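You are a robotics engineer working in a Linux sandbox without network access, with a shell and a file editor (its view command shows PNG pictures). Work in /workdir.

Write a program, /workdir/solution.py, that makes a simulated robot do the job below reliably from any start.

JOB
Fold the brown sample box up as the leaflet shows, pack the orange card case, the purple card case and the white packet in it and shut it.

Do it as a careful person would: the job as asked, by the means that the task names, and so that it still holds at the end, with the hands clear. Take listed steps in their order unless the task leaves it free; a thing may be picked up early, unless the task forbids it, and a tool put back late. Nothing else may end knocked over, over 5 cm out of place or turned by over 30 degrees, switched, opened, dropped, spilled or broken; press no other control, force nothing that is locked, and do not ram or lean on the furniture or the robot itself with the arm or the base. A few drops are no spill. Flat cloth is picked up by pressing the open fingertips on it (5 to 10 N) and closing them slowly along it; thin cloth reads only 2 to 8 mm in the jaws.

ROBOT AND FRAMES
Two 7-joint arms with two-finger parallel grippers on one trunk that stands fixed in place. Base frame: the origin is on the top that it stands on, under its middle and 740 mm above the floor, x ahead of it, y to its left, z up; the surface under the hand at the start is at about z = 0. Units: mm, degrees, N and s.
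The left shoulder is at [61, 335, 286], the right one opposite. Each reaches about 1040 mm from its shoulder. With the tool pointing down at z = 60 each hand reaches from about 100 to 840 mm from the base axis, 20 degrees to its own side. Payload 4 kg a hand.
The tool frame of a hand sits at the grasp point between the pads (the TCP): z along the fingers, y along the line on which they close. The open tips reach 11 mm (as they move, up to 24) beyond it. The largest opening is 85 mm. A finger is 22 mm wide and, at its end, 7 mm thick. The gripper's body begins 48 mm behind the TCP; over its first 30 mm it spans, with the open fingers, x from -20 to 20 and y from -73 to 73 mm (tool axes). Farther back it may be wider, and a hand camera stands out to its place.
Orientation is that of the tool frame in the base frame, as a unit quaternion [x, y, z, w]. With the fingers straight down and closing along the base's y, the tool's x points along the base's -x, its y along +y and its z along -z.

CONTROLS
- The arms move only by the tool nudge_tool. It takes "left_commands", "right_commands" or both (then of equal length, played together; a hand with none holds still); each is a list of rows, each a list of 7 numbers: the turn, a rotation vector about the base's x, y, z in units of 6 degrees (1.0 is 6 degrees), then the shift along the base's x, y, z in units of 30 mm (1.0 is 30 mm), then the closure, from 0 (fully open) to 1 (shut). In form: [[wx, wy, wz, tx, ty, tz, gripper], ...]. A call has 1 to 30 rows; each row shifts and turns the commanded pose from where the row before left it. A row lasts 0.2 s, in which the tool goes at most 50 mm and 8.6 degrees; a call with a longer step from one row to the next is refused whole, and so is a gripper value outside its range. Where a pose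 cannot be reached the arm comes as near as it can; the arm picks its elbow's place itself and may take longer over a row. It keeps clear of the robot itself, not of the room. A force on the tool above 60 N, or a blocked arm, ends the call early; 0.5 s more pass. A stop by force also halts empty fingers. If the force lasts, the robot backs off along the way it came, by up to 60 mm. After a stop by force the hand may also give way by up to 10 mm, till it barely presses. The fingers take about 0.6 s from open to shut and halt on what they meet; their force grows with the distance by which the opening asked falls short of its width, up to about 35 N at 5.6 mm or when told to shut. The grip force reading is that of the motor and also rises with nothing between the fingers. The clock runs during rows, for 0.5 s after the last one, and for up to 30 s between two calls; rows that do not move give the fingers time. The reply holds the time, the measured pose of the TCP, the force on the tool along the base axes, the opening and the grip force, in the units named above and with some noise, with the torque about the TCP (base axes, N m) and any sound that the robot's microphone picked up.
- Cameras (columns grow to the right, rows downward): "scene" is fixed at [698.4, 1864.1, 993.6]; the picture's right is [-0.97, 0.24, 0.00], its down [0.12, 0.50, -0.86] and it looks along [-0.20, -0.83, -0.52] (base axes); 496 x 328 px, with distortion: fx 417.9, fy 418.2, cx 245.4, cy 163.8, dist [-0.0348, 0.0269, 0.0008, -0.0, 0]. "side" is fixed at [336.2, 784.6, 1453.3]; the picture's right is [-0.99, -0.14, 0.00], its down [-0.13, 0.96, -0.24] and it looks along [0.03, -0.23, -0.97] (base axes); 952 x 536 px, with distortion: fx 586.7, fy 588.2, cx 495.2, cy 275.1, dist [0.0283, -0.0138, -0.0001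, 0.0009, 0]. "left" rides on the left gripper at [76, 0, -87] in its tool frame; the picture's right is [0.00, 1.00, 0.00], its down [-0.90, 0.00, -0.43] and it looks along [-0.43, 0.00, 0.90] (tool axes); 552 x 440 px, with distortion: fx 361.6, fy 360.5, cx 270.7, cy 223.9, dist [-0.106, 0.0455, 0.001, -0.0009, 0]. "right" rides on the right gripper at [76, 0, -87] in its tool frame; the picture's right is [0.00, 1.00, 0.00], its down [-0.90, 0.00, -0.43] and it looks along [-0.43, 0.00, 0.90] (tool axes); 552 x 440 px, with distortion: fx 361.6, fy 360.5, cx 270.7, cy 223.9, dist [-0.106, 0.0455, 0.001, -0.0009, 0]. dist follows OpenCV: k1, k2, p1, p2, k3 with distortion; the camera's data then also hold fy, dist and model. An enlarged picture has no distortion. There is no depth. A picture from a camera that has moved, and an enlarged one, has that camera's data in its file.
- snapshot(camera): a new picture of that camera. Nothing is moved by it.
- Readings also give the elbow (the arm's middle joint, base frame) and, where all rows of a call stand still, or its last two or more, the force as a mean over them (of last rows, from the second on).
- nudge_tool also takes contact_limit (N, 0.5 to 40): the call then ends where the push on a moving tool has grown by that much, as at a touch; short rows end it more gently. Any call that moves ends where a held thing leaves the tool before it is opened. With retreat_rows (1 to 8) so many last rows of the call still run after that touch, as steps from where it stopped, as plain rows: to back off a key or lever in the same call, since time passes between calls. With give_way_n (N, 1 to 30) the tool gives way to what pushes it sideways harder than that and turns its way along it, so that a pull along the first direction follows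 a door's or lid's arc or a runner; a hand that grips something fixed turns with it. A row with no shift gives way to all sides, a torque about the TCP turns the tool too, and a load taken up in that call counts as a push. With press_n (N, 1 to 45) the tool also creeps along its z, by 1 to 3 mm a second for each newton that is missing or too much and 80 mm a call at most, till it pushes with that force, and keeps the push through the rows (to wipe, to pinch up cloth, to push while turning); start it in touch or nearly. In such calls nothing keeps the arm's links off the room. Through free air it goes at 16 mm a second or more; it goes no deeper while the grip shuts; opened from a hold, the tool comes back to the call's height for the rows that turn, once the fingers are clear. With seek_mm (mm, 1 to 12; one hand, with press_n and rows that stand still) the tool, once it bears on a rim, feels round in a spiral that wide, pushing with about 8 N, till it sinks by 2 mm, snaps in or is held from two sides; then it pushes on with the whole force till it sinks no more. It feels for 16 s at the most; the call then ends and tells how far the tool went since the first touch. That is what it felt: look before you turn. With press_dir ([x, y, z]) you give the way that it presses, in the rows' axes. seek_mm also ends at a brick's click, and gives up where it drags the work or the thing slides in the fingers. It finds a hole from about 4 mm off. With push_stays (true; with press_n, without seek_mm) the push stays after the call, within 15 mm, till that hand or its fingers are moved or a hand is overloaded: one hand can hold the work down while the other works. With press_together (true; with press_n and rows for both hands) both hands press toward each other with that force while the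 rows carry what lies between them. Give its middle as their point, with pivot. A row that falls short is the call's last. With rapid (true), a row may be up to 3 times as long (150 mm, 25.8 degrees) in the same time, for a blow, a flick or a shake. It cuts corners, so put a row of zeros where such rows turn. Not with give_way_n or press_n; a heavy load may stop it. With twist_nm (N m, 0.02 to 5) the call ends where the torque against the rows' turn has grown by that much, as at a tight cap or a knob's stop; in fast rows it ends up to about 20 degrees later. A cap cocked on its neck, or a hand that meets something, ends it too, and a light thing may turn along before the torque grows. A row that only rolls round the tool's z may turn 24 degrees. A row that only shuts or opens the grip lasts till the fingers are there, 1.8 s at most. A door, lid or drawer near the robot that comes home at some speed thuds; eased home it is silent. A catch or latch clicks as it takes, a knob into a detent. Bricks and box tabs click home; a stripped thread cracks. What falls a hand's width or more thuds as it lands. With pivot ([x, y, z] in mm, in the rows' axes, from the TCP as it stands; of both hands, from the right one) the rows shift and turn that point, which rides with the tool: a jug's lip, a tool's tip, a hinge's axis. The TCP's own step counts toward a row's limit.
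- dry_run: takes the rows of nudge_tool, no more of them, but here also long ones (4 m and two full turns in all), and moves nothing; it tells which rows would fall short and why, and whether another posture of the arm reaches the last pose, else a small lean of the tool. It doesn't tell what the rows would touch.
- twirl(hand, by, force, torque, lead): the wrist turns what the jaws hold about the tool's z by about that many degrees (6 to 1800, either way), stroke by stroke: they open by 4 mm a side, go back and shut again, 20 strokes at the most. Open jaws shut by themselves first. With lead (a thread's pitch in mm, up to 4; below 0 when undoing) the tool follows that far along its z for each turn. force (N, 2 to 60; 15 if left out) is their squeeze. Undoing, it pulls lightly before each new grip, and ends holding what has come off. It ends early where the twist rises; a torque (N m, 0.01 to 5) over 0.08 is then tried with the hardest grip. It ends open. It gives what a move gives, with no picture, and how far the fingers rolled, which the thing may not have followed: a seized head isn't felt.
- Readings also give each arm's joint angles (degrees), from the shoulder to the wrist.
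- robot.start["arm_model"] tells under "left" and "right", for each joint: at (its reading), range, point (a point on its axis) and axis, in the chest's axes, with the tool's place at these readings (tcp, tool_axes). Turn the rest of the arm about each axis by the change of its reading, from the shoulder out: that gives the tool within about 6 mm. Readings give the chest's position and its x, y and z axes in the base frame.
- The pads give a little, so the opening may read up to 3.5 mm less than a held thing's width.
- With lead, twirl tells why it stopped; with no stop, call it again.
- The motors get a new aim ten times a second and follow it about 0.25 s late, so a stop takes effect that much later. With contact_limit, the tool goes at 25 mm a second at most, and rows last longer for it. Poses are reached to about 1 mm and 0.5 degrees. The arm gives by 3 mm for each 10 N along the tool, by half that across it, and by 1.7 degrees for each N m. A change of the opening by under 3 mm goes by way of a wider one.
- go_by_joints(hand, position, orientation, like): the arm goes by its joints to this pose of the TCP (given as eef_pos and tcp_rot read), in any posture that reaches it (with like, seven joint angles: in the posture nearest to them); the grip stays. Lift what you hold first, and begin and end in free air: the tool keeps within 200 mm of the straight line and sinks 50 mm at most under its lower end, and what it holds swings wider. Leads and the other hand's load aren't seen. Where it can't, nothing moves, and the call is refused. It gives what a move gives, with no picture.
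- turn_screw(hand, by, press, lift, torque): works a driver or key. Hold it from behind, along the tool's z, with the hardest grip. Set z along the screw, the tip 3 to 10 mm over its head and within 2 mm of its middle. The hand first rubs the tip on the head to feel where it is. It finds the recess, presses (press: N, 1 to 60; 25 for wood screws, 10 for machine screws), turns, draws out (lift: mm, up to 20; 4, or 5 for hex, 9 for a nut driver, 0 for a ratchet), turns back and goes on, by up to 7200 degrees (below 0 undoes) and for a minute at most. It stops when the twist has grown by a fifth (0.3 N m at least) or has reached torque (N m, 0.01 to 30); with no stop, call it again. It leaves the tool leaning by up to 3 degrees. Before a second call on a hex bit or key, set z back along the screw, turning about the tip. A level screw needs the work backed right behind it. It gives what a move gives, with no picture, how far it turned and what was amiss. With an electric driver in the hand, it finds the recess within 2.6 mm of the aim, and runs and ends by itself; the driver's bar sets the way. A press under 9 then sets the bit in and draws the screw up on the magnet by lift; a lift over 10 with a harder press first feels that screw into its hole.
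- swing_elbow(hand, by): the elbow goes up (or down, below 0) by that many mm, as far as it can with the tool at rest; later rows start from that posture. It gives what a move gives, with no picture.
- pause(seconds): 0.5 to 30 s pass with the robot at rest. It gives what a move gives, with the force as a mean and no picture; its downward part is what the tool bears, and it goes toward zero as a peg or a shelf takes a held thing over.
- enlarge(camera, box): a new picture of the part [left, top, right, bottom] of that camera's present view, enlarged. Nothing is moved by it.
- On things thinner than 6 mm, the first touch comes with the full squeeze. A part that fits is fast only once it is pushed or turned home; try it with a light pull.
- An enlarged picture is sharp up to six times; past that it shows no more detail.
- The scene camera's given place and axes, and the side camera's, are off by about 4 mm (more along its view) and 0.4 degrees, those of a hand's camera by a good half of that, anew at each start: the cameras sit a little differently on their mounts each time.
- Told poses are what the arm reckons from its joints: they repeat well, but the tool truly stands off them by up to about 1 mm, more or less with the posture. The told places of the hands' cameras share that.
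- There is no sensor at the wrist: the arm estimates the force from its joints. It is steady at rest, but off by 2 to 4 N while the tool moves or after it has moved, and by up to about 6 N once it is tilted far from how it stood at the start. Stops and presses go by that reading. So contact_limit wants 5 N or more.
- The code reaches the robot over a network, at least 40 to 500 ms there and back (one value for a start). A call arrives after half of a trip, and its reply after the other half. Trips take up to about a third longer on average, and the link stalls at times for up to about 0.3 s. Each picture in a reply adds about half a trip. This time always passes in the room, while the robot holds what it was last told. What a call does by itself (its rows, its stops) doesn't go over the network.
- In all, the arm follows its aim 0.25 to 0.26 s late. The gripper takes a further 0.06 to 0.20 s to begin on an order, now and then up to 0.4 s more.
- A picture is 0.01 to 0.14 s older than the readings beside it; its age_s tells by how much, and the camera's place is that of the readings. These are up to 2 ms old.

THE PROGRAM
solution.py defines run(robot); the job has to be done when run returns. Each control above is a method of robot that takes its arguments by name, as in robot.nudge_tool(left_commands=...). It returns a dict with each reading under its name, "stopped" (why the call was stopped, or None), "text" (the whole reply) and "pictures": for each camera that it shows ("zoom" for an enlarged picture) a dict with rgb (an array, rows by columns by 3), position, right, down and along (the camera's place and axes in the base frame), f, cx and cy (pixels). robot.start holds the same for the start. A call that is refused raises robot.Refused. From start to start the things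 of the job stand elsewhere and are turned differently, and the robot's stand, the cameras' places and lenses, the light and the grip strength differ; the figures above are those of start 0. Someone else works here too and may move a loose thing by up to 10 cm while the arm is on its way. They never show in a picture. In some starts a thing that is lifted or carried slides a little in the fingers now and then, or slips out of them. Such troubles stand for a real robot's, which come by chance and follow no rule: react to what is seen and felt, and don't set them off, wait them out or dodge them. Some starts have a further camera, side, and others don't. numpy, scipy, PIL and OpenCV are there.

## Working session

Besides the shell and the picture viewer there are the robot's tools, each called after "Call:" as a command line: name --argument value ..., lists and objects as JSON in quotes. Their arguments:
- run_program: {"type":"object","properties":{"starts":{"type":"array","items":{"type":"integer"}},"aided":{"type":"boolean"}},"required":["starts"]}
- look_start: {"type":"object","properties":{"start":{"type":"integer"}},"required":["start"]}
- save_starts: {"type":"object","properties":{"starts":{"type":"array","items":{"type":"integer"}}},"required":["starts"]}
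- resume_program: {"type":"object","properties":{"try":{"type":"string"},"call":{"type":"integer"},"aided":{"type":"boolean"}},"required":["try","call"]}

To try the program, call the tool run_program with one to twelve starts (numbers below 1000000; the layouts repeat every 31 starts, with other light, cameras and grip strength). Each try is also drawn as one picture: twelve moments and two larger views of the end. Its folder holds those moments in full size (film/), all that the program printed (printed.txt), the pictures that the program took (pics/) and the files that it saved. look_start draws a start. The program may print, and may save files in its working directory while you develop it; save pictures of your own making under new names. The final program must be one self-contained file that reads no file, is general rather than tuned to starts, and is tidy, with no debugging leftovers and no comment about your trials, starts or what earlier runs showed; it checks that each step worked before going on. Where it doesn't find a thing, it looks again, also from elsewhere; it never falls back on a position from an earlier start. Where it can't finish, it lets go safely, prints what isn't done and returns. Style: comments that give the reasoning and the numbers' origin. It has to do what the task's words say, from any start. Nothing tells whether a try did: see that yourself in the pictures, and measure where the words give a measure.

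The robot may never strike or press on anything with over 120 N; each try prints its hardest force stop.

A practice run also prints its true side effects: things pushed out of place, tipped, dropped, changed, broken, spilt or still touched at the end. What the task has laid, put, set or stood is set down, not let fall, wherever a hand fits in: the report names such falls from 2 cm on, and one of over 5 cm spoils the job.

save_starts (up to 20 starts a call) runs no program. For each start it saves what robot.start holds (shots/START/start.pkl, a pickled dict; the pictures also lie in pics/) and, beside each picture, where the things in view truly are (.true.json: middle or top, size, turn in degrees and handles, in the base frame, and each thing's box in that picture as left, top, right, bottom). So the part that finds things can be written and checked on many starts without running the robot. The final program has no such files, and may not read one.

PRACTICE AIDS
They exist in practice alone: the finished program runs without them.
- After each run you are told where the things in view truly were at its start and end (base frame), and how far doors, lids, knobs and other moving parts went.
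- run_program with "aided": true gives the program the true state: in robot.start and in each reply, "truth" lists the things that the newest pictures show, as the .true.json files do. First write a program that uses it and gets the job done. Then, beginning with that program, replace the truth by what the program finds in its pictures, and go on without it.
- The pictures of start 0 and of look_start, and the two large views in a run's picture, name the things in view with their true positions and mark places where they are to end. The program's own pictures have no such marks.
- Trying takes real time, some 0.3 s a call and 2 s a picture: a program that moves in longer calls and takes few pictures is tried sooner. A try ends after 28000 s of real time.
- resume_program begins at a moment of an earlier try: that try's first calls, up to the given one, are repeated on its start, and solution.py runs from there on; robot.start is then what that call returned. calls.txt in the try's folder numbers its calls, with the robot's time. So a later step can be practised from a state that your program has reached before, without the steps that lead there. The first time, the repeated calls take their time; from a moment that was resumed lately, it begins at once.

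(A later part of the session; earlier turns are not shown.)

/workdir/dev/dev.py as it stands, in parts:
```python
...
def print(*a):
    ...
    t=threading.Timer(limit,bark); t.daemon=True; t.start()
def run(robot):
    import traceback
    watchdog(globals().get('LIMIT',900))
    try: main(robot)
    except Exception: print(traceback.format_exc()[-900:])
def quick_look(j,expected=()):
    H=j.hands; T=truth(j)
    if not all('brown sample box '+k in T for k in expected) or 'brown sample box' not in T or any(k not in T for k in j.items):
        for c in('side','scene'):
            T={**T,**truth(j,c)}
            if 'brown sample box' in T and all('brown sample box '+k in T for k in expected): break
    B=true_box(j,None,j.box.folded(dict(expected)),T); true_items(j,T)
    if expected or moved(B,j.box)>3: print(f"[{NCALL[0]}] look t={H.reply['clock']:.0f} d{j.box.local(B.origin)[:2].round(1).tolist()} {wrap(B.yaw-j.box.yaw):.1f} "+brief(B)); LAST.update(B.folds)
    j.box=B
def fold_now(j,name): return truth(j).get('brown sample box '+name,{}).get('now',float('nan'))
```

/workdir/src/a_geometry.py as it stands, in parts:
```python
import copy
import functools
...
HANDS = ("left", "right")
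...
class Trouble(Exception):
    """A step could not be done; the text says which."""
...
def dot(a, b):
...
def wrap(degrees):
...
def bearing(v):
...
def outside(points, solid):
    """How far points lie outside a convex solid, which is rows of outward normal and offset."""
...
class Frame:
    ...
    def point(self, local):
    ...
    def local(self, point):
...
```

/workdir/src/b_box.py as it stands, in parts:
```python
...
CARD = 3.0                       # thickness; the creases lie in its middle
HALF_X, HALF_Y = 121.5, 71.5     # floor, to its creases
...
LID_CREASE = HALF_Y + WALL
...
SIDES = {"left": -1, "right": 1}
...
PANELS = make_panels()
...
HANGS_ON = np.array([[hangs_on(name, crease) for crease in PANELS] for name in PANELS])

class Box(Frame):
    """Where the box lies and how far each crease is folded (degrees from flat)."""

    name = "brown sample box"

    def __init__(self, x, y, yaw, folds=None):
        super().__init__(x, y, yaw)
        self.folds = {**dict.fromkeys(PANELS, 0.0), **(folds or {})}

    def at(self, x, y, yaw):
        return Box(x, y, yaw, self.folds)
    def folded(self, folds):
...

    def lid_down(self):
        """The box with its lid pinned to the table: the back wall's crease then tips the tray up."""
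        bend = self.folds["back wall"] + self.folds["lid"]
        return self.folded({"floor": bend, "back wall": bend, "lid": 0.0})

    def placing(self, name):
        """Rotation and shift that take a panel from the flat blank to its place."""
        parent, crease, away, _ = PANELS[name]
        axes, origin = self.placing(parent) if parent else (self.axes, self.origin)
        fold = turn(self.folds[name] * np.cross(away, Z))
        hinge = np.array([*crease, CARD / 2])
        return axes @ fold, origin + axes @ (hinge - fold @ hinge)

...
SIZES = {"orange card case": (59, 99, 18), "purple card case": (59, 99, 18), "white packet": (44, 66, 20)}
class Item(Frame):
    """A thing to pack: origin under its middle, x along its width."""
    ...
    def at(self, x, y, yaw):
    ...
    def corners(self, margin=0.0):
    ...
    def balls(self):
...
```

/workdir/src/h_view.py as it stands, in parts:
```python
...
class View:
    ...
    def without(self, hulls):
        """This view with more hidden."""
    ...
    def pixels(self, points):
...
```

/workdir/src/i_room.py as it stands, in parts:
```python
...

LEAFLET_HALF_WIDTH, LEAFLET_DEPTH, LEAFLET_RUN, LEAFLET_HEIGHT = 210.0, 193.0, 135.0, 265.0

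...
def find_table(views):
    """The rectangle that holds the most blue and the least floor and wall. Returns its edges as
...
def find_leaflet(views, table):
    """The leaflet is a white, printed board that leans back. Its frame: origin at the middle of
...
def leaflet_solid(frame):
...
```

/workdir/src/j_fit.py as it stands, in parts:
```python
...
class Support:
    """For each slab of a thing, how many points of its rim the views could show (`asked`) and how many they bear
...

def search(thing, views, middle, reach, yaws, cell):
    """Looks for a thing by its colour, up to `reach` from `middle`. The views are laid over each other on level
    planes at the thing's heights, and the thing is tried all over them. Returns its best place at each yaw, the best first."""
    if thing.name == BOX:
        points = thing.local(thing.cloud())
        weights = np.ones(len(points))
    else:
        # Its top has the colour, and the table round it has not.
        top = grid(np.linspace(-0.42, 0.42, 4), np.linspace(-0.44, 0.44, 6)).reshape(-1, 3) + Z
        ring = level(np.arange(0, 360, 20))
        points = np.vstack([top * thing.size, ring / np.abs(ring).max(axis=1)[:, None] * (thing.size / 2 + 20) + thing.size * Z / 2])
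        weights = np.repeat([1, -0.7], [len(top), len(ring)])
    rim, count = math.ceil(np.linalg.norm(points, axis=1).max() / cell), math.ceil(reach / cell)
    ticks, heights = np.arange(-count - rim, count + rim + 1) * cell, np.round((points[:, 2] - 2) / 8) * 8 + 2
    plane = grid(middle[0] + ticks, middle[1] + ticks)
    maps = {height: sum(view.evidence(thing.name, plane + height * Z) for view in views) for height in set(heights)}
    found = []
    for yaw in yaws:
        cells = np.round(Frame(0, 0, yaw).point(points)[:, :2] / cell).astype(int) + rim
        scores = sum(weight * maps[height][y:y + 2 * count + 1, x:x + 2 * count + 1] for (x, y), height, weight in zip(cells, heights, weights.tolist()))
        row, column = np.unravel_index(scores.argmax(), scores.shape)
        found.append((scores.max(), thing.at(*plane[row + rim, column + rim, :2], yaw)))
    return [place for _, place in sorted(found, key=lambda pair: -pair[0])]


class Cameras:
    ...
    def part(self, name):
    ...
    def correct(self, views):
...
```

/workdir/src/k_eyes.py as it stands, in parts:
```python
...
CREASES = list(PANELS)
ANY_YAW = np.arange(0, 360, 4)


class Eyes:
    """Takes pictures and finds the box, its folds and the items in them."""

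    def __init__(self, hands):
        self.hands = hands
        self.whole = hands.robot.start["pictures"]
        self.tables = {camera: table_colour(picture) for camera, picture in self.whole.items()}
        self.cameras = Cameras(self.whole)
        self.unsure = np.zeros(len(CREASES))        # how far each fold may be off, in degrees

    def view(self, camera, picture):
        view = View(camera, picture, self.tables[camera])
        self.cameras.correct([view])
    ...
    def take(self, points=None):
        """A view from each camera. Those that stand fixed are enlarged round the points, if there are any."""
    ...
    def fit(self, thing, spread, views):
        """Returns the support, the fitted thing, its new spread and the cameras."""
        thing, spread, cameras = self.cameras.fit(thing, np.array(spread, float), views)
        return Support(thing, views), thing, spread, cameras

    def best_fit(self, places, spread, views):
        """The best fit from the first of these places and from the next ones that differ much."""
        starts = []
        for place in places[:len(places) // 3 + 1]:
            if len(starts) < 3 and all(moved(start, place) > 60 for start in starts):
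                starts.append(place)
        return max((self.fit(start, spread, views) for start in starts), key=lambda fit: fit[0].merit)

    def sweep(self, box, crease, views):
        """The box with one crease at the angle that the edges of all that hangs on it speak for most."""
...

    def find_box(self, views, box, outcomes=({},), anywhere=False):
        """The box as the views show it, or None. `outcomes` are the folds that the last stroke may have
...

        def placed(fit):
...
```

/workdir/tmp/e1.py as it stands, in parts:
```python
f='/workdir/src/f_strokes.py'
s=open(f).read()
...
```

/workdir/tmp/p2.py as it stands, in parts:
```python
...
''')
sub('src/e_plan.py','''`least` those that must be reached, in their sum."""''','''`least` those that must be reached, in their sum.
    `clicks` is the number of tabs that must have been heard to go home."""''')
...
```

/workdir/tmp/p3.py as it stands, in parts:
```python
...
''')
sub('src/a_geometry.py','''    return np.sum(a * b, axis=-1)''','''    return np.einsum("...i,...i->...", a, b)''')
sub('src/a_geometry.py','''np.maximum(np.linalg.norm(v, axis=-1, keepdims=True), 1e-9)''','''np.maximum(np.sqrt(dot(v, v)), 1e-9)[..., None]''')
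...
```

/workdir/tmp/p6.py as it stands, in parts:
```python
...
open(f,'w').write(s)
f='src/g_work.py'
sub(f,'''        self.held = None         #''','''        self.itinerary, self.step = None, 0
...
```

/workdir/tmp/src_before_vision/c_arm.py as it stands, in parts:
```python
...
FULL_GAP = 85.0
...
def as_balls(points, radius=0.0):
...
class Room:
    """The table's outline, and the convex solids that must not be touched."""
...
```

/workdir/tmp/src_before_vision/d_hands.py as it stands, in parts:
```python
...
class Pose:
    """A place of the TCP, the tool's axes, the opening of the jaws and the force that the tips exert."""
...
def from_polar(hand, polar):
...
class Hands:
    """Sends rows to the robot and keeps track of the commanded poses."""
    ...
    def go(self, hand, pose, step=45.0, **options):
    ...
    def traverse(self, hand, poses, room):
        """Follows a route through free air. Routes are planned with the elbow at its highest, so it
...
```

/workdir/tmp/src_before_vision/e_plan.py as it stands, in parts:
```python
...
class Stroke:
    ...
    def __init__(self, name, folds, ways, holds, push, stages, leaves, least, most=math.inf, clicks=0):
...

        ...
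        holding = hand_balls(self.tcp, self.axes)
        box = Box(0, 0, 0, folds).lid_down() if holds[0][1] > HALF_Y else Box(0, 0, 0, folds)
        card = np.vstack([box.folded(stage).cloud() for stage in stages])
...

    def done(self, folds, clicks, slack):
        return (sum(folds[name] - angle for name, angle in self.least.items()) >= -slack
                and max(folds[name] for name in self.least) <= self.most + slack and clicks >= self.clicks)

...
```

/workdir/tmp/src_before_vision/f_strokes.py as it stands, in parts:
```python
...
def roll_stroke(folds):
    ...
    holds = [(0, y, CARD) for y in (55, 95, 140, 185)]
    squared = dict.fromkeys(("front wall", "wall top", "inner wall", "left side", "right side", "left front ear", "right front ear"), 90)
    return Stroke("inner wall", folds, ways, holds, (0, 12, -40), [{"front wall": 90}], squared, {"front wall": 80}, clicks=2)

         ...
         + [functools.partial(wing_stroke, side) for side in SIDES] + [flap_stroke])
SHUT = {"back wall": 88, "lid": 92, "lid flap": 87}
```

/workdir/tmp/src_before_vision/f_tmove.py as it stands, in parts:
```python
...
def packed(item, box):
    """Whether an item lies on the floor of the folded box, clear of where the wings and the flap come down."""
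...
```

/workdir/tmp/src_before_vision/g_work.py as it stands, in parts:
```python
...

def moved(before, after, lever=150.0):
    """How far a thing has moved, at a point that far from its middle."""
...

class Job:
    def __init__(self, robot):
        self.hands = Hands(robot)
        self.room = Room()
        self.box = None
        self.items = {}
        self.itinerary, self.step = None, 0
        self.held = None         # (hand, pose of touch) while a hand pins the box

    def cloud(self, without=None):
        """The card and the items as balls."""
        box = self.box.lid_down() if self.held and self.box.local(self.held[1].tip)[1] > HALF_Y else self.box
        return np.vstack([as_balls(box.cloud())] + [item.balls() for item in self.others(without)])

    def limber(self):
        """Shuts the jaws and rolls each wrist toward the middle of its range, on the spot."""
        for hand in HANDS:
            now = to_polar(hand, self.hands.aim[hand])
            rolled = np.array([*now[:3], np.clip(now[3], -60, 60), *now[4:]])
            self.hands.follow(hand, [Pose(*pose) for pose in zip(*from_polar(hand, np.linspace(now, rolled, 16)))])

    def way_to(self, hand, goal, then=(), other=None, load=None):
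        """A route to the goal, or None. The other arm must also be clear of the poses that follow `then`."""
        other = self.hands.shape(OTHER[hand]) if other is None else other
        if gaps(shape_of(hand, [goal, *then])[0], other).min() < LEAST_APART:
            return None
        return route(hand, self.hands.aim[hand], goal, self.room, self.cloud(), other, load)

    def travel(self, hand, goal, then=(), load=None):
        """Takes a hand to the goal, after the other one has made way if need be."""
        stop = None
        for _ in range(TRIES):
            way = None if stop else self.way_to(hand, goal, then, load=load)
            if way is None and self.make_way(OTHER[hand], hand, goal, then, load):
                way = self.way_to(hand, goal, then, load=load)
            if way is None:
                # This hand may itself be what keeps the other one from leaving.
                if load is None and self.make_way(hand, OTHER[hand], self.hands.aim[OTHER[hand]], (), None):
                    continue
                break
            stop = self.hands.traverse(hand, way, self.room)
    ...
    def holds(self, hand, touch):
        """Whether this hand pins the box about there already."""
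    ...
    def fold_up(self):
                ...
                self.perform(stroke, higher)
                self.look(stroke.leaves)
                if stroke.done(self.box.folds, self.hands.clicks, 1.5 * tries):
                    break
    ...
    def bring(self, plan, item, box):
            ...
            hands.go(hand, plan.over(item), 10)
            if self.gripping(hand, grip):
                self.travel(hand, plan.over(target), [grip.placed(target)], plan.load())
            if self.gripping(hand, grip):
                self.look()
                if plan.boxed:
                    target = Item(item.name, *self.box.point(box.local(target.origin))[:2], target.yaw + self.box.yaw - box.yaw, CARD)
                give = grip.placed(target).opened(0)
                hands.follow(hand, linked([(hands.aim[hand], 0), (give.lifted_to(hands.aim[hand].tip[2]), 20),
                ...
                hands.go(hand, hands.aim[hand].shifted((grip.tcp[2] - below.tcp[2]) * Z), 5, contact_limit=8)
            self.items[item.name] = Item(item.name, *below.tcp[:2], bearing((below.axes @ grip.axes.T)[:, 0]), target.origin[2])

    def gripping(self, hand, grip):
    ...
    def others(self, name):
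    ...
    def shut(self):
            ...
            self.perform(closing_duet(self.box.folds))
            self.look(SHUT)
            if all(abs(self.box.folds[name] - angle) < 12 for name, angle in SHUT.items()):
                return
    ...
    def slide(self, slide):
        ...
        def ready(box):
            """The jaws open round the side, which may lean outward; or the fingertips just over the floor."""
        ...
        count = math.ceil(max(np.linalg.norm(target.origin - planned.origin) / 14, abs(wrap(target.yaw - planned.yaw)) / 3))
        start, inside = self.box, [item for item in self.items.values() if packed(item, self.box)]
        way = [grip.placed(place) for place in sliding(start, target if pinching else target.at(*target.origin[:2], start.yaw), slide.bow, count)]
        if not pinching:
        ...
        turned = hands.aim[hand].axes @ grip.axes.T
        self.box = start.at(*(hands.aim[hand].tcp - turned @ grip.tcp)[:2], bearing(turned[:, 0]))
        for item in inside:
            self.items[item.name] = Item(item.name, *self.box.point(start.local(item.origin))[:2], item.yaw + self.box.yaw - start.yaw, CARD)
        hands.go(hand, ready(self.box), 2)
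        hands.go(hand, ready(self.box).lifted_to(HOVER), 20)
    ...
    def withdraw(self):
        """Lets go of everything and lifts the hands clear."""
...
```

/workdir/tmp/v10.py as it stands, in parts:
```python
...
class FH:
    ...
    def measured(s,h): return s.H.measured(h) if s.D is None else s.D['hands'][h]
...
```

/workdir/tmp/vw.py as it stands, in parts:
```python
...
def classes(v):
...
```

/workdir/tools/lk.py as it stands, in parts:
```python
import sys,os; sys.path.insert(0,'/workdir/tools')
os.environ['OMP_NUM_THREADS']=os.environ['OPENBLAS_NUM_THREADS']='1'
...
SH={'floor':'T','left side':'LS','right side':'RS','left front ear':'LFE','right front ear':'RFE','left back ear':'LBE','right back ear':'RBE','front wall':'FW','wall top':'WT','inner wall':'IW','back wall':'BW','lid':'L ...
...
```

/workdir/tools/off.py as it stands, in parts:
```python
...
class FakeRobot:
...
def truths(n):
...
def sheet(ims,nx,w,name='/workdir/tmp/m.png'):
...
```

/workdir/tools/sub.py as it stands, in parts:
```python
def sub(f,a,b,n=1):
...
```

```bash
cd /workdir; python3 - <<'E'
import sys; sys.path.insert(0,'/workdir/tools')
from sub import sub
f='src/b_box.py'
s=open(f).read(); a=s.index('    def lid_down'); b=s.index('    def placing(')
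s=s[:a]+'''    def pinned(self, y):
        """The box as it stands while it is pinned to the table there: behind the floor, that tips the tray up."""
        if y < HALF_Y:
            return self
        lid = self.folds["lid"] * (y < LID_CREASE)
        bend = self.folds["back wall"] + self.folds["lid"] - lid
        return self.folded({"floor": bend, "back wall": bend, "lid": lid})

    def bears(self, point):
        """Whether a panel that lies flat is under this point."""
        return any(outline[:, 2].max() < 2 * CARD and cv2.pointPolygonTest(outline[:, :2].astype(np.float32), tuple(point[:2]), False) > 0
                   for outline in map(self.outline, PANELS))

'''+s[b:]
s=s.replace('''

class Box(Frame):''','''# Once the inner wall is rolled in, it holds all of these square.
SQUARED = dict.fromkeys(("front wall", "wall top", "inner wall", "left side", "right side", "left front ear", "right front ear"), 90.0)


class Box(Frame):''')
open(f,'w').write(s)
sub('src/e_plan.py','box = Box(0, 0, 0, folds).lid_down() if holds[0][1] > HALF_Y else Box(0, 0, 0, folds)','box = Box(0, 0, 0, folds).pinned(holds[0][1])')
sub('src/e_plan.py','and clicks >= self.clicks)','and (clicks >= self.clicks or slack >= 3))')
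sub('src/f_strokes.py','''    squared = dict.fromkeys(("front wall", "wall top", "inner wall", "left side", "right side", "left front ear", "right front ear"), 90)
''','')
sub('src/f_strokes.py','[{"front wall": 90}], squared,','[{"front wall": 90}], SQUARED,')
sub('src/f_strokes.py','''SHUT = {"back wall": 88, "lid": 92, "lid flap": 87}''','''SHUT = {"back wall": 88, "lid": 92, "lid flap": 87}
# How else the shutting may end: the flap outside the front wall or on top of it, or the lid sprung open.
AJAR = [dict(zip(SHUT, angles)) for angles in ((84, 73, 30), (88, 79, 88), (45, 50, 54), (15, 40, 54))]''')
f='src/g_work.py'
s=open(f).read()
a=s.index('def moved('); b=s.index('class Job:'); mv=s[a:b]; s=s[:a]+s[b:]
open('src/a_geometry.py','a').write('\n'+mv.rstrip()+'\n\n')
a=s.index('class Job:'); b=s.index('    def limber(')
s=s[:a]+'''class Job:
    def __init__(self, robot):
        self.hands = Hands(robot)
        self.eyes = Eyes(self.hands)
        self.room = Room()
        self.box = Box(0, 0, 0)
        self.items = {name: Item(name, 0, 0, 0) for name in SIZES}
        self.itinerary, self.step = None, 0
        self.held = None         # (hand, pose of touch) while a hand pins the box

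    def standing(self, folds=()):
        """The box with these folds, as the hold makes it stand."""
        box = self.box.folded(dict(folds))
        return box.pinned(box.local(self.held[1].tip)[1]) if self.held else box

    def cloud(self, without=None):
        """The card and the items as balls."""
        return np.vstack([as_balls(self.standing().cloud())] + [item.balls() for item in self.others(without)])

    def survey(self):
        """Finds the room and the things in the first pictures, or else from elsewhere."""
        views = [self.eyes.view(camera, picture) for camera, picture in self.eyes.whole.items()]
        missing = self.see(views, [ROOM, BOX, *SIZES], anywhere=True)
        self.limber()
        self.look_around(missing, [{}], HANDS)
        self.look()

    def look(self, *outcomes, carried=None):
        """Brings the box and the items up to date. `outcomes` are the folds that a stroke may have left.
        `carried` is a hand and the item in it; that item is returned as it is seen."""
        outcomes = outcomes or [{}]
        busy = [pair[0] for pair in (self.held, carried) if pair]
        self.eyes.screens = [carried[1].corners(4)] if carried else []
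        views = self.eyes.take(self.cloud()[:, :3])
        missing = self.see(views, [BOX, *self.items], outcomes)
        if missing:
            missing = self.see(self.eyes.take(), missing, outcomes, anywhere=True)
        self.look_around(missing, outcomes, [hand for hand in HANDS if hand not in busy])
        return carried and self.eyes.check_item(views, carried[1])

    def see(self, views, names, outcomes=({},), anywhere=False):
        """Finds what is named in the views; returns the names of what is not found."""
        missing = []
        if ROOM in names:
            self.room, sure = find_room([view for view in views if view.camera not in HANDS])
            missing += [ROOM] * (not sure)
        if BOX in names:
            box = self.eyes.find_box(views, [self.standing(folds) for folds in outcomes], outcomes[0], self.items.values(), anywhere and self.room)
            if box:
                self.shift_box(box.folded({"floor": 0.0}))
            missing += [BOX] * (not box)
        for name in filter(SIZES.get, names):
            item = self.eyes.find_item(views, self.items[name], self.box, anywhere and self.room)
            if item:
                self.items[name] = Item(name, *item.origin[:2], item.yaw, CARD * self.box.bears(item.origin))
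            missing += [name] * (not item)
        return missing

    def shift_box(self, box):
        """What is packed goes with the box."""
        for item in list(self.items.values()):
            if packed(item, self.box):
                self.items[item.name] = carried_along(item, self.box, box)
        self.box = box

    def look_around(self, missing, outcomes, hands):
        """Takes these hands' cameras high over the table till nothing is missing, which also
        clears the view of the fixed cameras. The hands then go back to where they were."""
        were = {}
        for inward, hand in itertools.product((-25, 20, -70, -115), hands):
            if not missing:
                break
            way = self.way_to(hand, Pose(*(part[0] for part in from_polar(hand, (380, SIDES[hand] * inward, 360, 0, 0, 0))), FULL_GAP))
            if way:
                were.setdefault(hand, self.hands.aim[hand])
                self.hands.traverse(hand, way, self.room)
                missing = self.see(self.eyes.take(), missing, outcomes, anywhere=True)
        if missing:
            raise Trouble("not found: " + ", ".join(missing))
        for hand, pose in were.items():
            self.travel(hand, pose)

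'''+s[b:]
s=s.replace('''                self.look(stroke.leaves)
''','''                self.look(stroke.leaves, {name: stroke.folds[name] for name in stroke.leaves})
''')
s=s.replace('''            self.look(SHUT)
''','''            self.look(SHUT, *AJAR)
''')
a=s.index('''            if self.gripping(hand, grip):
                self.look()'''); b=s.index('                give = grip.placed(target)')
s=s[:a]+'''            if self.gripping(hand, grip):
                # The item may have slid in the fingers; the grip is taken as it is seen to be.
                pose = hands.measured(hand)
                seen = self.look(carried=(hand, gripped(item.name, pose, grip)))
                grip = Pose(seen.local(pose.tcp), seen.axes.T @ pose.axes, grip.gap)
                target = carried_along(target, box, self.box) if plan.boxed else target
'''+s[b:]
s=s.replace('''self.items[item.name] = Item(item.name, *below.tcp[:2], bearing((below.axes @ grip.axes.T)[:, 0]), target.origin[2])''','''left = gripped(item.name, below, grip)
            self.items[item.name] = target.at(*left.origin[:2], left.yaw)''')
s=s.replace('''        start, inside = self.box, [item for item in self.items.values() if packed(item, self.box)]
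''','''        start = self.box
''')
a=s.index('        self.box = start.at(*(hands.aim[hand].tcp'); b=s.index('        hands.go(hand, ready(self.box), 2)')
s=s[:a]+'''        self.shift_box(start.at(*(hands.aim[hand].tcp - turned @ grip.tcp)[:2], bearing(turned[:, 0])))
'''+s[b:]
s=s.replace('''class Job:''','''def carried_along(item, before, after):
    """An item that lies in the box, once the box has moved."""
    return item.at(*after.point(before.local(item.origin))[:2], item.yaw + after.yaw - before.yaw)


def gripped(name, pose, grip):
    """Where an item is that a hand in this pose holds with this grip."""
    axes = pose.axes @ grip.axes.T
    x, y, z = pose.tcp - axes @ grip.tcp
    return Item(name, x, y, bearing(axes[:, 0]), z)


class Job:''',1)
s+='''

def run(robot):
    job = Job(robot)
    stages = {"finding the things": job.survey, "folding the box": job.fold_up, "packing it": job.pack, "shutting it": job.shut}
    try:
        for stage in list(stages):
            stages[stage]()
            del stages[stage]
        print("The box is folded, packed and shut.")
    except (Trouble, robot.Refused) as trouble:
        print(f"Not done: {', '.join(stages)}. Reason: {trouble}")
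    finally:
        job.withdraw()
'''
open(f,'w').write(s)

f='src/k_eyes.py'
s=open(f).read()
s=s.replace('''in degrees

    def view''','''in degrees
        self.screens = []                           # the corners of what a hand carries

    def view''')
a=s.index('    def find_box(')
s=s[:a]+'''    def find_box(self, views, guesses, folded, items, room=None):
        """The box as the views show it, or None. The first of the `guesses` is the likeliest; the creases
        named in `folded` may be at any angle, and the others only creep. With `room`, it may lie anywhere."""
        views = [view.without(self.screens + [item.corners(3) for item in items]) for view in views]
        box, loose = guesses[0], np.isin(CREASES, list(folded))
        creep = [0.4 if abs(angle) < 2 else 3.0 if crease in ("floor", "back wall", "lid") else 1.5 for crease, angle in box.folds.items()]
        folding = np.where(loose, 7.0, np.minimum(np.hypot(self.unsure, creep), 7.0))
        if box.rolled() and "inner wall" not in folded:
            box, folding = box.folded(SQUARED), np.where(np.isin(CREASES, list(SQUARED)), 0.7, folding)

        # First its place, by the panels that have not moved; someone may have pushed it by 100 mm.
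        best = None if room else self.fit(box, [5, 5, 2, *folding], views)
        steady = ~HANGS_ON[:, loose].any(axis=1)
        if room or best.support.matched[steady].sum() < 0.65 * best.support.asked[steady].sum() + 3:
            self.cameras.correct(views)
            places = search(box, views, room, ANY_YAW, 10) if room else search(box, views, None, box.yaw + np.arange(-45, 46, 3), 6)
            best = better(best, self.best_fit(places, [15, 15, 3, *folding], views))

        # Then the fresh folds, from one guess after the other as long as the pictures deny any panel.
        for number, guess in enumerate(guesses if loose.any() else []):
            if number and not np.any((best.support.asked > 5) & (best.support.matched < 0.5 * best.support.asked)):
                break
            best.cameras.correct(views)
            guess = guess.at(*best.thing.origin[:2], best.thing.yaw) if number else best.thing
            for crease in itertools.compress(CREASES, loose):
                guess = self.sweep(guess, crease, views)
            if guess.folds != best.thing.folds:
                best = better(best, self.fit(guess, [3, 3, 1, *folding], views))

        if best.support.asked.sum() < 25 or best.support.share < 0.6 or np.hypot(*best.spread[:2]) + 150 * math.radians(best.spread[2]) > 12:
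            return None
        self.cameras, self.unsure = best.cameras, best.spread[3:]
        return best.thing

    def find_item(self, views, item, box, room=None):
        """An item as the views show it: as it was if they do not show its place, and None if it is not to be found."""
        def unblocked(view):
            """The panels whose plane lies between the camera and the item may hide it."""
            (axes, origins), middle = box.placings, item.origin + item.size[2] / 2 * Z
            in_front = dot(view.position - origins, axes[:, :, 2]) * dot(middle - origins, axes[:, :, 2]) < 0
            return view.without(self.screens + [box.outline(name) for name in itertools.compress(PANELS, in_front)])

        self.cameras.correct(views)
        if not room:
            fit = self.fit(item, [4, 4, 4], list(map(unblocked, views)))
            if fit.support.asked.sum() < FEW_POINTS:
                return item
            if fit.support.share > 0.6:
                return fit.thing
        fit = self.best_fit(search(item, views, room, np.arange(0, 180, 12), 8 if room else 5), [6, 6, 8], views)
        return fit.thing if fit.support.asked.sum() > FEW_POINTS and fit.support.share > 0.55 else None

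    def check_item(self, views, item):
        """A carried item as it is seen, or as it should be if the views do not tell."""
        fit = self.fit(item, [5, 5, 3], views)
        return fit.thing if fit.support.asked.sum() > FEW_POINTS and fit.support.share > 0.6 else item
'''
s=s.replace('''ANY_YAW = np.arange(0, 360, 4)
''','''ANY_YAW = np.arange(0, 360, 4)
FEW_POINTS = 12                  # of an item's rim; fewer tell nothing
Fit = collections.namedtuple("Fit", "thing spread cameras support")


def better(*fits):
    return max(filter(None, fits), key=lambda fit: fit.support.merit)
''')
s=s.replace('''        """Returns the support, the fitted thing, its new spread and the cameras."""
''','').replace('return Support(thing, views), thing, spread, cameras','return Fit(thing, spread, cameras, Support(thing, views))')
s=s.replace('return max((self.fit(start, spread, views) for start in starts), key=lambda fit: fit[0].merit)','return better(*(self.fit(start, spread, views) for start in starts))')
open(f,'w').write(s)
sub('src/a_geometry.py','import copy','import collections\nimport copy')
sub('src/b_box.py','''    def pinned(self''','''    def rolled(self):
        return self.folds["front wall"] > 80 and self.folds["wall top"] + self.folds["inner wall"] > 155

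    def pinned(self''')
f='src/j_fit.py'
sub(f,'''def search(thing, views, middle, reach, yaws, cell):
    """Looks for a thing by its colour, up to `reach` from `middle`. The views are laid over each other on level
    planes at the thing's heights, and the thing is tried all over them. Returns its best place at each yaw, the best first."""
''','''def search(thing, views, room, yaws, cell):
    """Looks for a thing by its colour, near where it was or else all over the room's table. The views are laid over each
    other on level planes at the thing's heights, and the thing is tried on them. Returns its best place at each yaw, the best first."""
    middle, reach = (np.zeros(2), 1000) if room else (thing.origin, 150)
''')
sub(f,'''    found = []
    for yaw in yaws:''','''    off_table = 1000 * (outside(plane[rim:-rim, rim:-rim], room.table) > 30) if room else 0
    found = []
    for yaw in yaws:''')
sub(f,'''weights.tolist()))
''','''weights.tolist())) - off_table
''')
open('src/i_room.py','a').write('''

def find_room(views):
    """The table with the wall behind it and the leaflet on it, and whether all of that is sure."""
    table = find_table(views)
    if table is None:
        raise Trouble("the table is not in view")
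    frame, quality = find_leaflet(views, table)
    wall = max(table[:2], key=lambda edge: edge[:3] @ frame.axes[:, 1])
    return Room(table, [-wall[None] + (0, 0, 0, 10), leaflet_solid(frame)]), quality > 0.25
''')
sub('src/i_room.py','LEAFLET_HALF_WIDTH, LEAFLET_DEPTH','ROOM = "the leaflet"\nLEAFLET_HALF_WIDTH, LEAFLET_DEPTH')
E
grep -n 'inner wall"\] >' src/*.py; cd tmp; cat > v11.py <<'E'
# global search at the start
from vw import *
def first(n,drop=()):
    r=FakeRobot(n)
    for c in drop: r.start['pictures'].pop(c)
    j=Job(r); E=j.eyes; V=[E.view(c,p) for c,p in E.whole.items()]; t0=time.process_time(); T=truths(n)
    miss=j.see(V,[ROOM,BOX,*SIZES],anywhere=True); t1=time.process_time()
    F,q=find_leaflet([v for v in V if v.camera not in HANDS],j.room.table); L=[t for k,t in T.items() if 'leaflet' in k]
    o=f'{n} q{q:.2f} '+(f'{np.linalg.norm(F.point((0,96,0))[:2]-L[0]["centre"][:2]):.0f} {wrap(2*(F.yaw-L[0]["yaw"]))/2:.0f}' if L else '')
    for k,G in {BOX:j.box,**j.items}.items():
        t=T.get(k); m=1+(k!=BOX)
        o+=f' | {k[:3]} '+('MISSING' if k in miss else f'{np.linalg.norm(G.origin[:2]-t["centre"][:2]):.1f} {wrap(m*(G.yaw-t["yaw"]))/m:.0f}'+(' z' if G.origin[2] else '') if t else 'no truth')
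    print(o,' '.join(f'{SH[k]}{a:.0f}' for k,a in j.box.folds.items() if abs(a)>2),f't{t1-t0:.1f}')
if __name__=='__main__':
    drop=[a for a in sys.argv[1:] if a in('side','scene')]
    for n in sys.argv[1:]:
        if n.isdigit(): first(int(n),drop)
E
(timeout 560 python3 v11.py $(seq 0 2 50) > o1.txt 2>&1 &  timeout 560 python3 v11.py $(seq 1 2 50) > o2.txt 2>&1; wait); sort -n o1.txt o2.txt
```

```text
src/b_box.py:80:        return self.folds["front wall"] > 80 and self.folds["wall top"] + self.folds["inner wall"] > 155
src/f_tmove.py:67:    return box.folds["inner wall"] > 60 and bool(np.all((corners[:, :2] > (-113, -55)) & (corners[:, :2] < (113, 65))))
0 q0.59 9 1 | bro 1.0 0 | ora 2.4 -0 | pur 2.8 -0 | whi 2.5 -3  t2.0
1 q0.91 7 -0 | bro 1.9 0 | ora 1.2 -0 | pur 2.6 0 | whi 1.8 -1  t2.0
2 q0.75 9 -0 | bro 1.2 -0 | ora 1.7 0 | pur 2.3 -0 | whi 0.6 -0  t1.8
3 q0.81  | bro 1.5 0 | ora 0.9 -0 | pur 1.6 -0 | whi 2.1 2  t1.7
4 q0.81  | bro 2.4 0 | ora 1.6 -0 | pur 0.9 0 | whi 1.9 1  t1.8
5 q0.78  | bro 1.6 0 | ora 1.9 0 | pur 1.3 1 | whi MISSING  t1.7
6 q0.75 12 -1 | bro 1.0 0 | ora 1.3 -1 | pur 1.2 0 | whi MISSING  t1.8
7 q0.63 6 -2 | bro 2.4 -0 | ora 3.6 -1 | pur 3.3 1 | whi 2.1 0  t1.7
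8 q0.68  | bro 1.4 -0 | ora 0.9 -1 | pur 1.2 0 | whi 1.6 1  t1.8
9 q0.60  | bro 1.4 -0 | ora 2.0 1 | pur 0.7 0 | whi 2.3 1  t1.7
10 q0.61  | bro 1.9 0 | ora 2.9 0 | pur 1.8 0 | whi 2.0 2  t1.8
11 q0.73  | bro 0.9 0 | ora 1.8 -0 | pur 2.6 -1 | whi 3.5 -1  t1.7
12 q0.54  | bro 2.4 -0 | ora 4.0 0 | pur 8.0 1 | whi 5.1 0  t1.7
13 q0.41  | bro 1.4 -0 | ora 0.4 0 | pur 0.8 0 | whi MISSING  t1.8
14 q0.81 3 -1 | bro 0.2 0 | ora 2.5 1 | pur 2.6 0 | whi MISSING  t1.8
15 q0.43 2 -3 | bro 1.0 0 | ora 1.6 -1 | pur 0.3 0 | whi 1.8 -0  t1.8
16 q0.78  | bro 1.9 -0 | ora 0.9 0 | pur 2.4 1 | whi MISSING  t1.7
17 q0.58  | bro 1.8 -0 | ora 1.2 1 | pur 1.0 -0 | whi 2.0 0  t1.7
18 q0.68  | bro 5.8 -0 | ora 1.6 1 | pur 4.0 0 | whi 6.4 -0  t1.8
19 q0.79 12 -1 | bro 2.6 -1 | ora 2.2 1 | pur 2.1 -0 | whi MISSING  t1.8
20 q0.56 9 2 | bro 2.7 -0 | ora 3.1 -1 | pur 3.0 1 | whi 2.4 -0  t2.0
21 q0.79  | bro 2.4 0 | ora 1.1 0 | pur 1.0 0 | whi 1.6 1  t1.9
22 q0.86  | bro 2.3 -0 | ora 2.7 0 | pur 1.6 -1 | whi 2.1 -1  t2.3
23 q0.77  | bro 1.1 0 | ora 2.6 -0 | pur 1.3 0 | whi 1.4 -0  t2.2
24 q0.75  | bro 2.4 0 | ora 2.2 -0 | pur 2.0 -0 | whi 2.0 0  t2.2
25 q0.42 6 -1 | bro 0.5 0 | ora 0.4 -0 | pur 1.0 0 | whi 1.3 -1  t2.2
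26 q0.77  | bro 2.3 -0 | ora 2.7 -0 | pur 1.6 0 | whi 2.6 -0  t2.2
27 q0.62 8 0 | bro 1.0 -0 | ora 0.4 0 | pur 0.7 1 | whi 1.2 -1  t2.3
28 q0.32  | bro 2.0 0 | ora 1.7 1 | pur 1.5 0 | whi 1.5 0  t2.1
29 q0.71 10 1 | bro 1.3 -0 | ora 1.7 0 | pur 2.2 1 | whi 1.9 1  t2.1
30 q0.70  | bro 1.9 0 | ora 1.5 0 | pur 1.9 -1 | whi 2.0 -1  t2.0
31 q0.67 5 -2 | bro 0.7 0 | ora 1.1 -0 | pur 2.0 0 | whi MISSING  t2.0
32 q0.76 3 1 | bro 2.1 1 | ora 1.1 0 | pur 2.8 0 | whi 2.3 -0  t2.1
33 q0.70 6 -2 | bro 2.6 -0 | ora 2.6 0 | pur 2.0 0 | whi MISSING  t1.9
34 q0.80  | bro 3.4 0 | ora 1.0 0 | pur 0.5 0 | whi 2.2 -2  t1.9
35 q0.65  | bro 2.1 0 | ora 2.8 0 | pur 2.5 -0 | whi 5.0 -0  t1.8
36 q0.61  | bro 2.6 0 | ora 2.1 0 | pur 0.5 -0 | whi MISSING  t2.1
37 q0.70 12 0 | bro 1.8 0 | ora 2.2 -1 | pur 2.6 0 | whi 3.2 1  t1.9
38 q0.75  | bro 1.2 0 | ora 2.2 0 | pur 2.5 0 | whi MISSING  t2.0
39 q0.68  | bro 3.3 -0 | ora 2.6 -1 | pur 2.1 -0 | whi 2.1 1  t1.9
40 q0.62  | bro 2.5 -0 | ora 3.0 0 | pur MISSING | whi 2.7 0  t2.0
41 q0.73  | bro 2.9 1 | ora 3.7 0 | pur 1.8 0 | whi MISSING  t1.9
42 q0.59  | bro 6.5 0 | ora 4.1 -0 | pur 4.5 -1 | whi 3.3 -1  t2.0
43 q0.57  | bro 4.7 -0 | ora 3.6 1 | pur 4.9 1 | whi 3.8 0  t1.9
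44 q0.54  | bro 0.2 -0 | ora 1.3 0 | pur 0.2 0 | whi 3.3 0 z  t2.0
45 q0.76 6 -1 | bro 0.9 0 | ora 1.7 1 | pur 1.3 -0 | whi MISSING  t1.9
46 q0.56 8 4 | bro 3.1 1 | ora 1.0 -0 | pur 0.3 -0 | whi 1.1 -0  t1.9
47 q0.61  | bro 1.6 -0 | ora 2.1 0 | pur 0.6 0 | whi 0.2 -0  t1.9
48 q0.58  | bro 2.8 -0 | ora 2.9 0 | pur 2.6 -0 | whi 3.0 1  t2.0
49 q0.65  | bro 5.3 -0 | ora 1.9 0 | pur 1.2 -0 | whi 5.4 -0  t1.8
50 q0.80 8 1 | bro 1.7 -1 | ora 2.2 1 | pur 2.9 -0 | whi 2.6 -1  t2.1
```

```bash
cd /workdir/tmp; cat > v13.py <<'E'
from vw import *
from v6 import draw
ims=[]
for a in sys.argv[1:]:
    n=int(a.rstrip('p')); k='purple card case' if a[-1]=='p' else 'white packet'
    j=Job(FakeRobot(n)); E=j.eyes; V=[E.view(c,p) for c,p in E.whole.items()]; T=truths(n); j.see(V,[ROOM,BOX],anywhere=True); E.cameras.correct(V)
    t=T[k]; it=Item(k,*t['centre'][:2],t['yaw']); P=search(it,V,j.room,np.arange(0,180,12),8); f=E.fit(it,[6,6,8],V)
    print(n,t['centre'],[p.origin[:2].round().tolist() for p in P[:4]],f'true fit {f.support.share:.2f}/{f.support.asked.sum():.0f}')
    for v in V:
        if v.camera in HANDS: continue
        c=v.pixels(it.origin+10*Z); M=np.array([[1/6,0,c[0]-20],[0,1/6,c[1]-20]])
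        W=lambda im:cv2.warpAffine(im,M,(240,240),flags=cv2.WARP_INVERSE_MAP|cv2.INTER_NEAREST)
        ims+=[W(v.rgb),W(classes(v))]
sheet(ims,8,240)
E
python3 v13.py 5 6 13 14 16 19 31 33 36 38 41 40p
```

```text
5 [197.0, -522.0, 10.0] [[-248.0, -144.0], [-248.0, -144.0], [-152.0, -88.0], [-176.0, -224.0]] true fit 0.94/31
6 [628.0, 430.0, 10.0] [[608.0, 48.0], [608.0, 48.0], [608.0, 48.0], [352.0, -8.0]] true fit 0.96/66
13 [194.0, -367.0, 13.0] [[600.0, -112.0], [608.0, -104.0], [488.0, 16.0], [496.0, 0.0]] true fit 0.85/67
14 [213.0, -93.0, 10.0] [[712.0, -64.0], [704.0, -56.0], [712.0, -56.0], [712.0, -48.0]] true fit 0.89/59
16 [103.0, -167.0, 10.0] [[456.0, 56.0], [456.0, 56.0], [-240.0, -264.0], [-432.0, -208.0]] true fit 0.97/43
19 [686.0, 295.0, 10.0] [[648.0, 136.0], [696.0, 96.0], [640.0, 144.0], [656.0, 136.0]] true fit 0.93/47
31 [598.0, 247.0, 10.0] [[392.0, -144.0], [392.0, -144.0], [400.0, -136.0], [392.0, -144.0]] true fit 0.94/42
33 [643.0, 465.0, 10.0] [[344.0, -200.0], [344.0, -208.0], [344.0, -200.0], [352.0, -200.0]] true fit 0.98/53
36 [197.0, -522.0, 10.0] [[-152.0, -88.0], [-152.0, -88.0], [-72.0, -184.0], [-144.0, -88.0]] true fit 0.92/32
38 [299.0, 54.0, 10.0] [[624.0, -104.0], [624.0, -104.0], [632.0, -104.0], [632.0, -96.0]] true fit 1.00/36
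41 [271.0, -569.0, 10.0] [[496.0, -8.0], [520.0, -24.0], [496.0, 0.0], [536.0, -40.0]] true fit 0.97/54
40 [166.0, -409.0, 9.0] [[8.0, 0.0], [0.0, 0.0], [8.0, 0.0], [8.0, -8.0]] true fit 0.83/16
```

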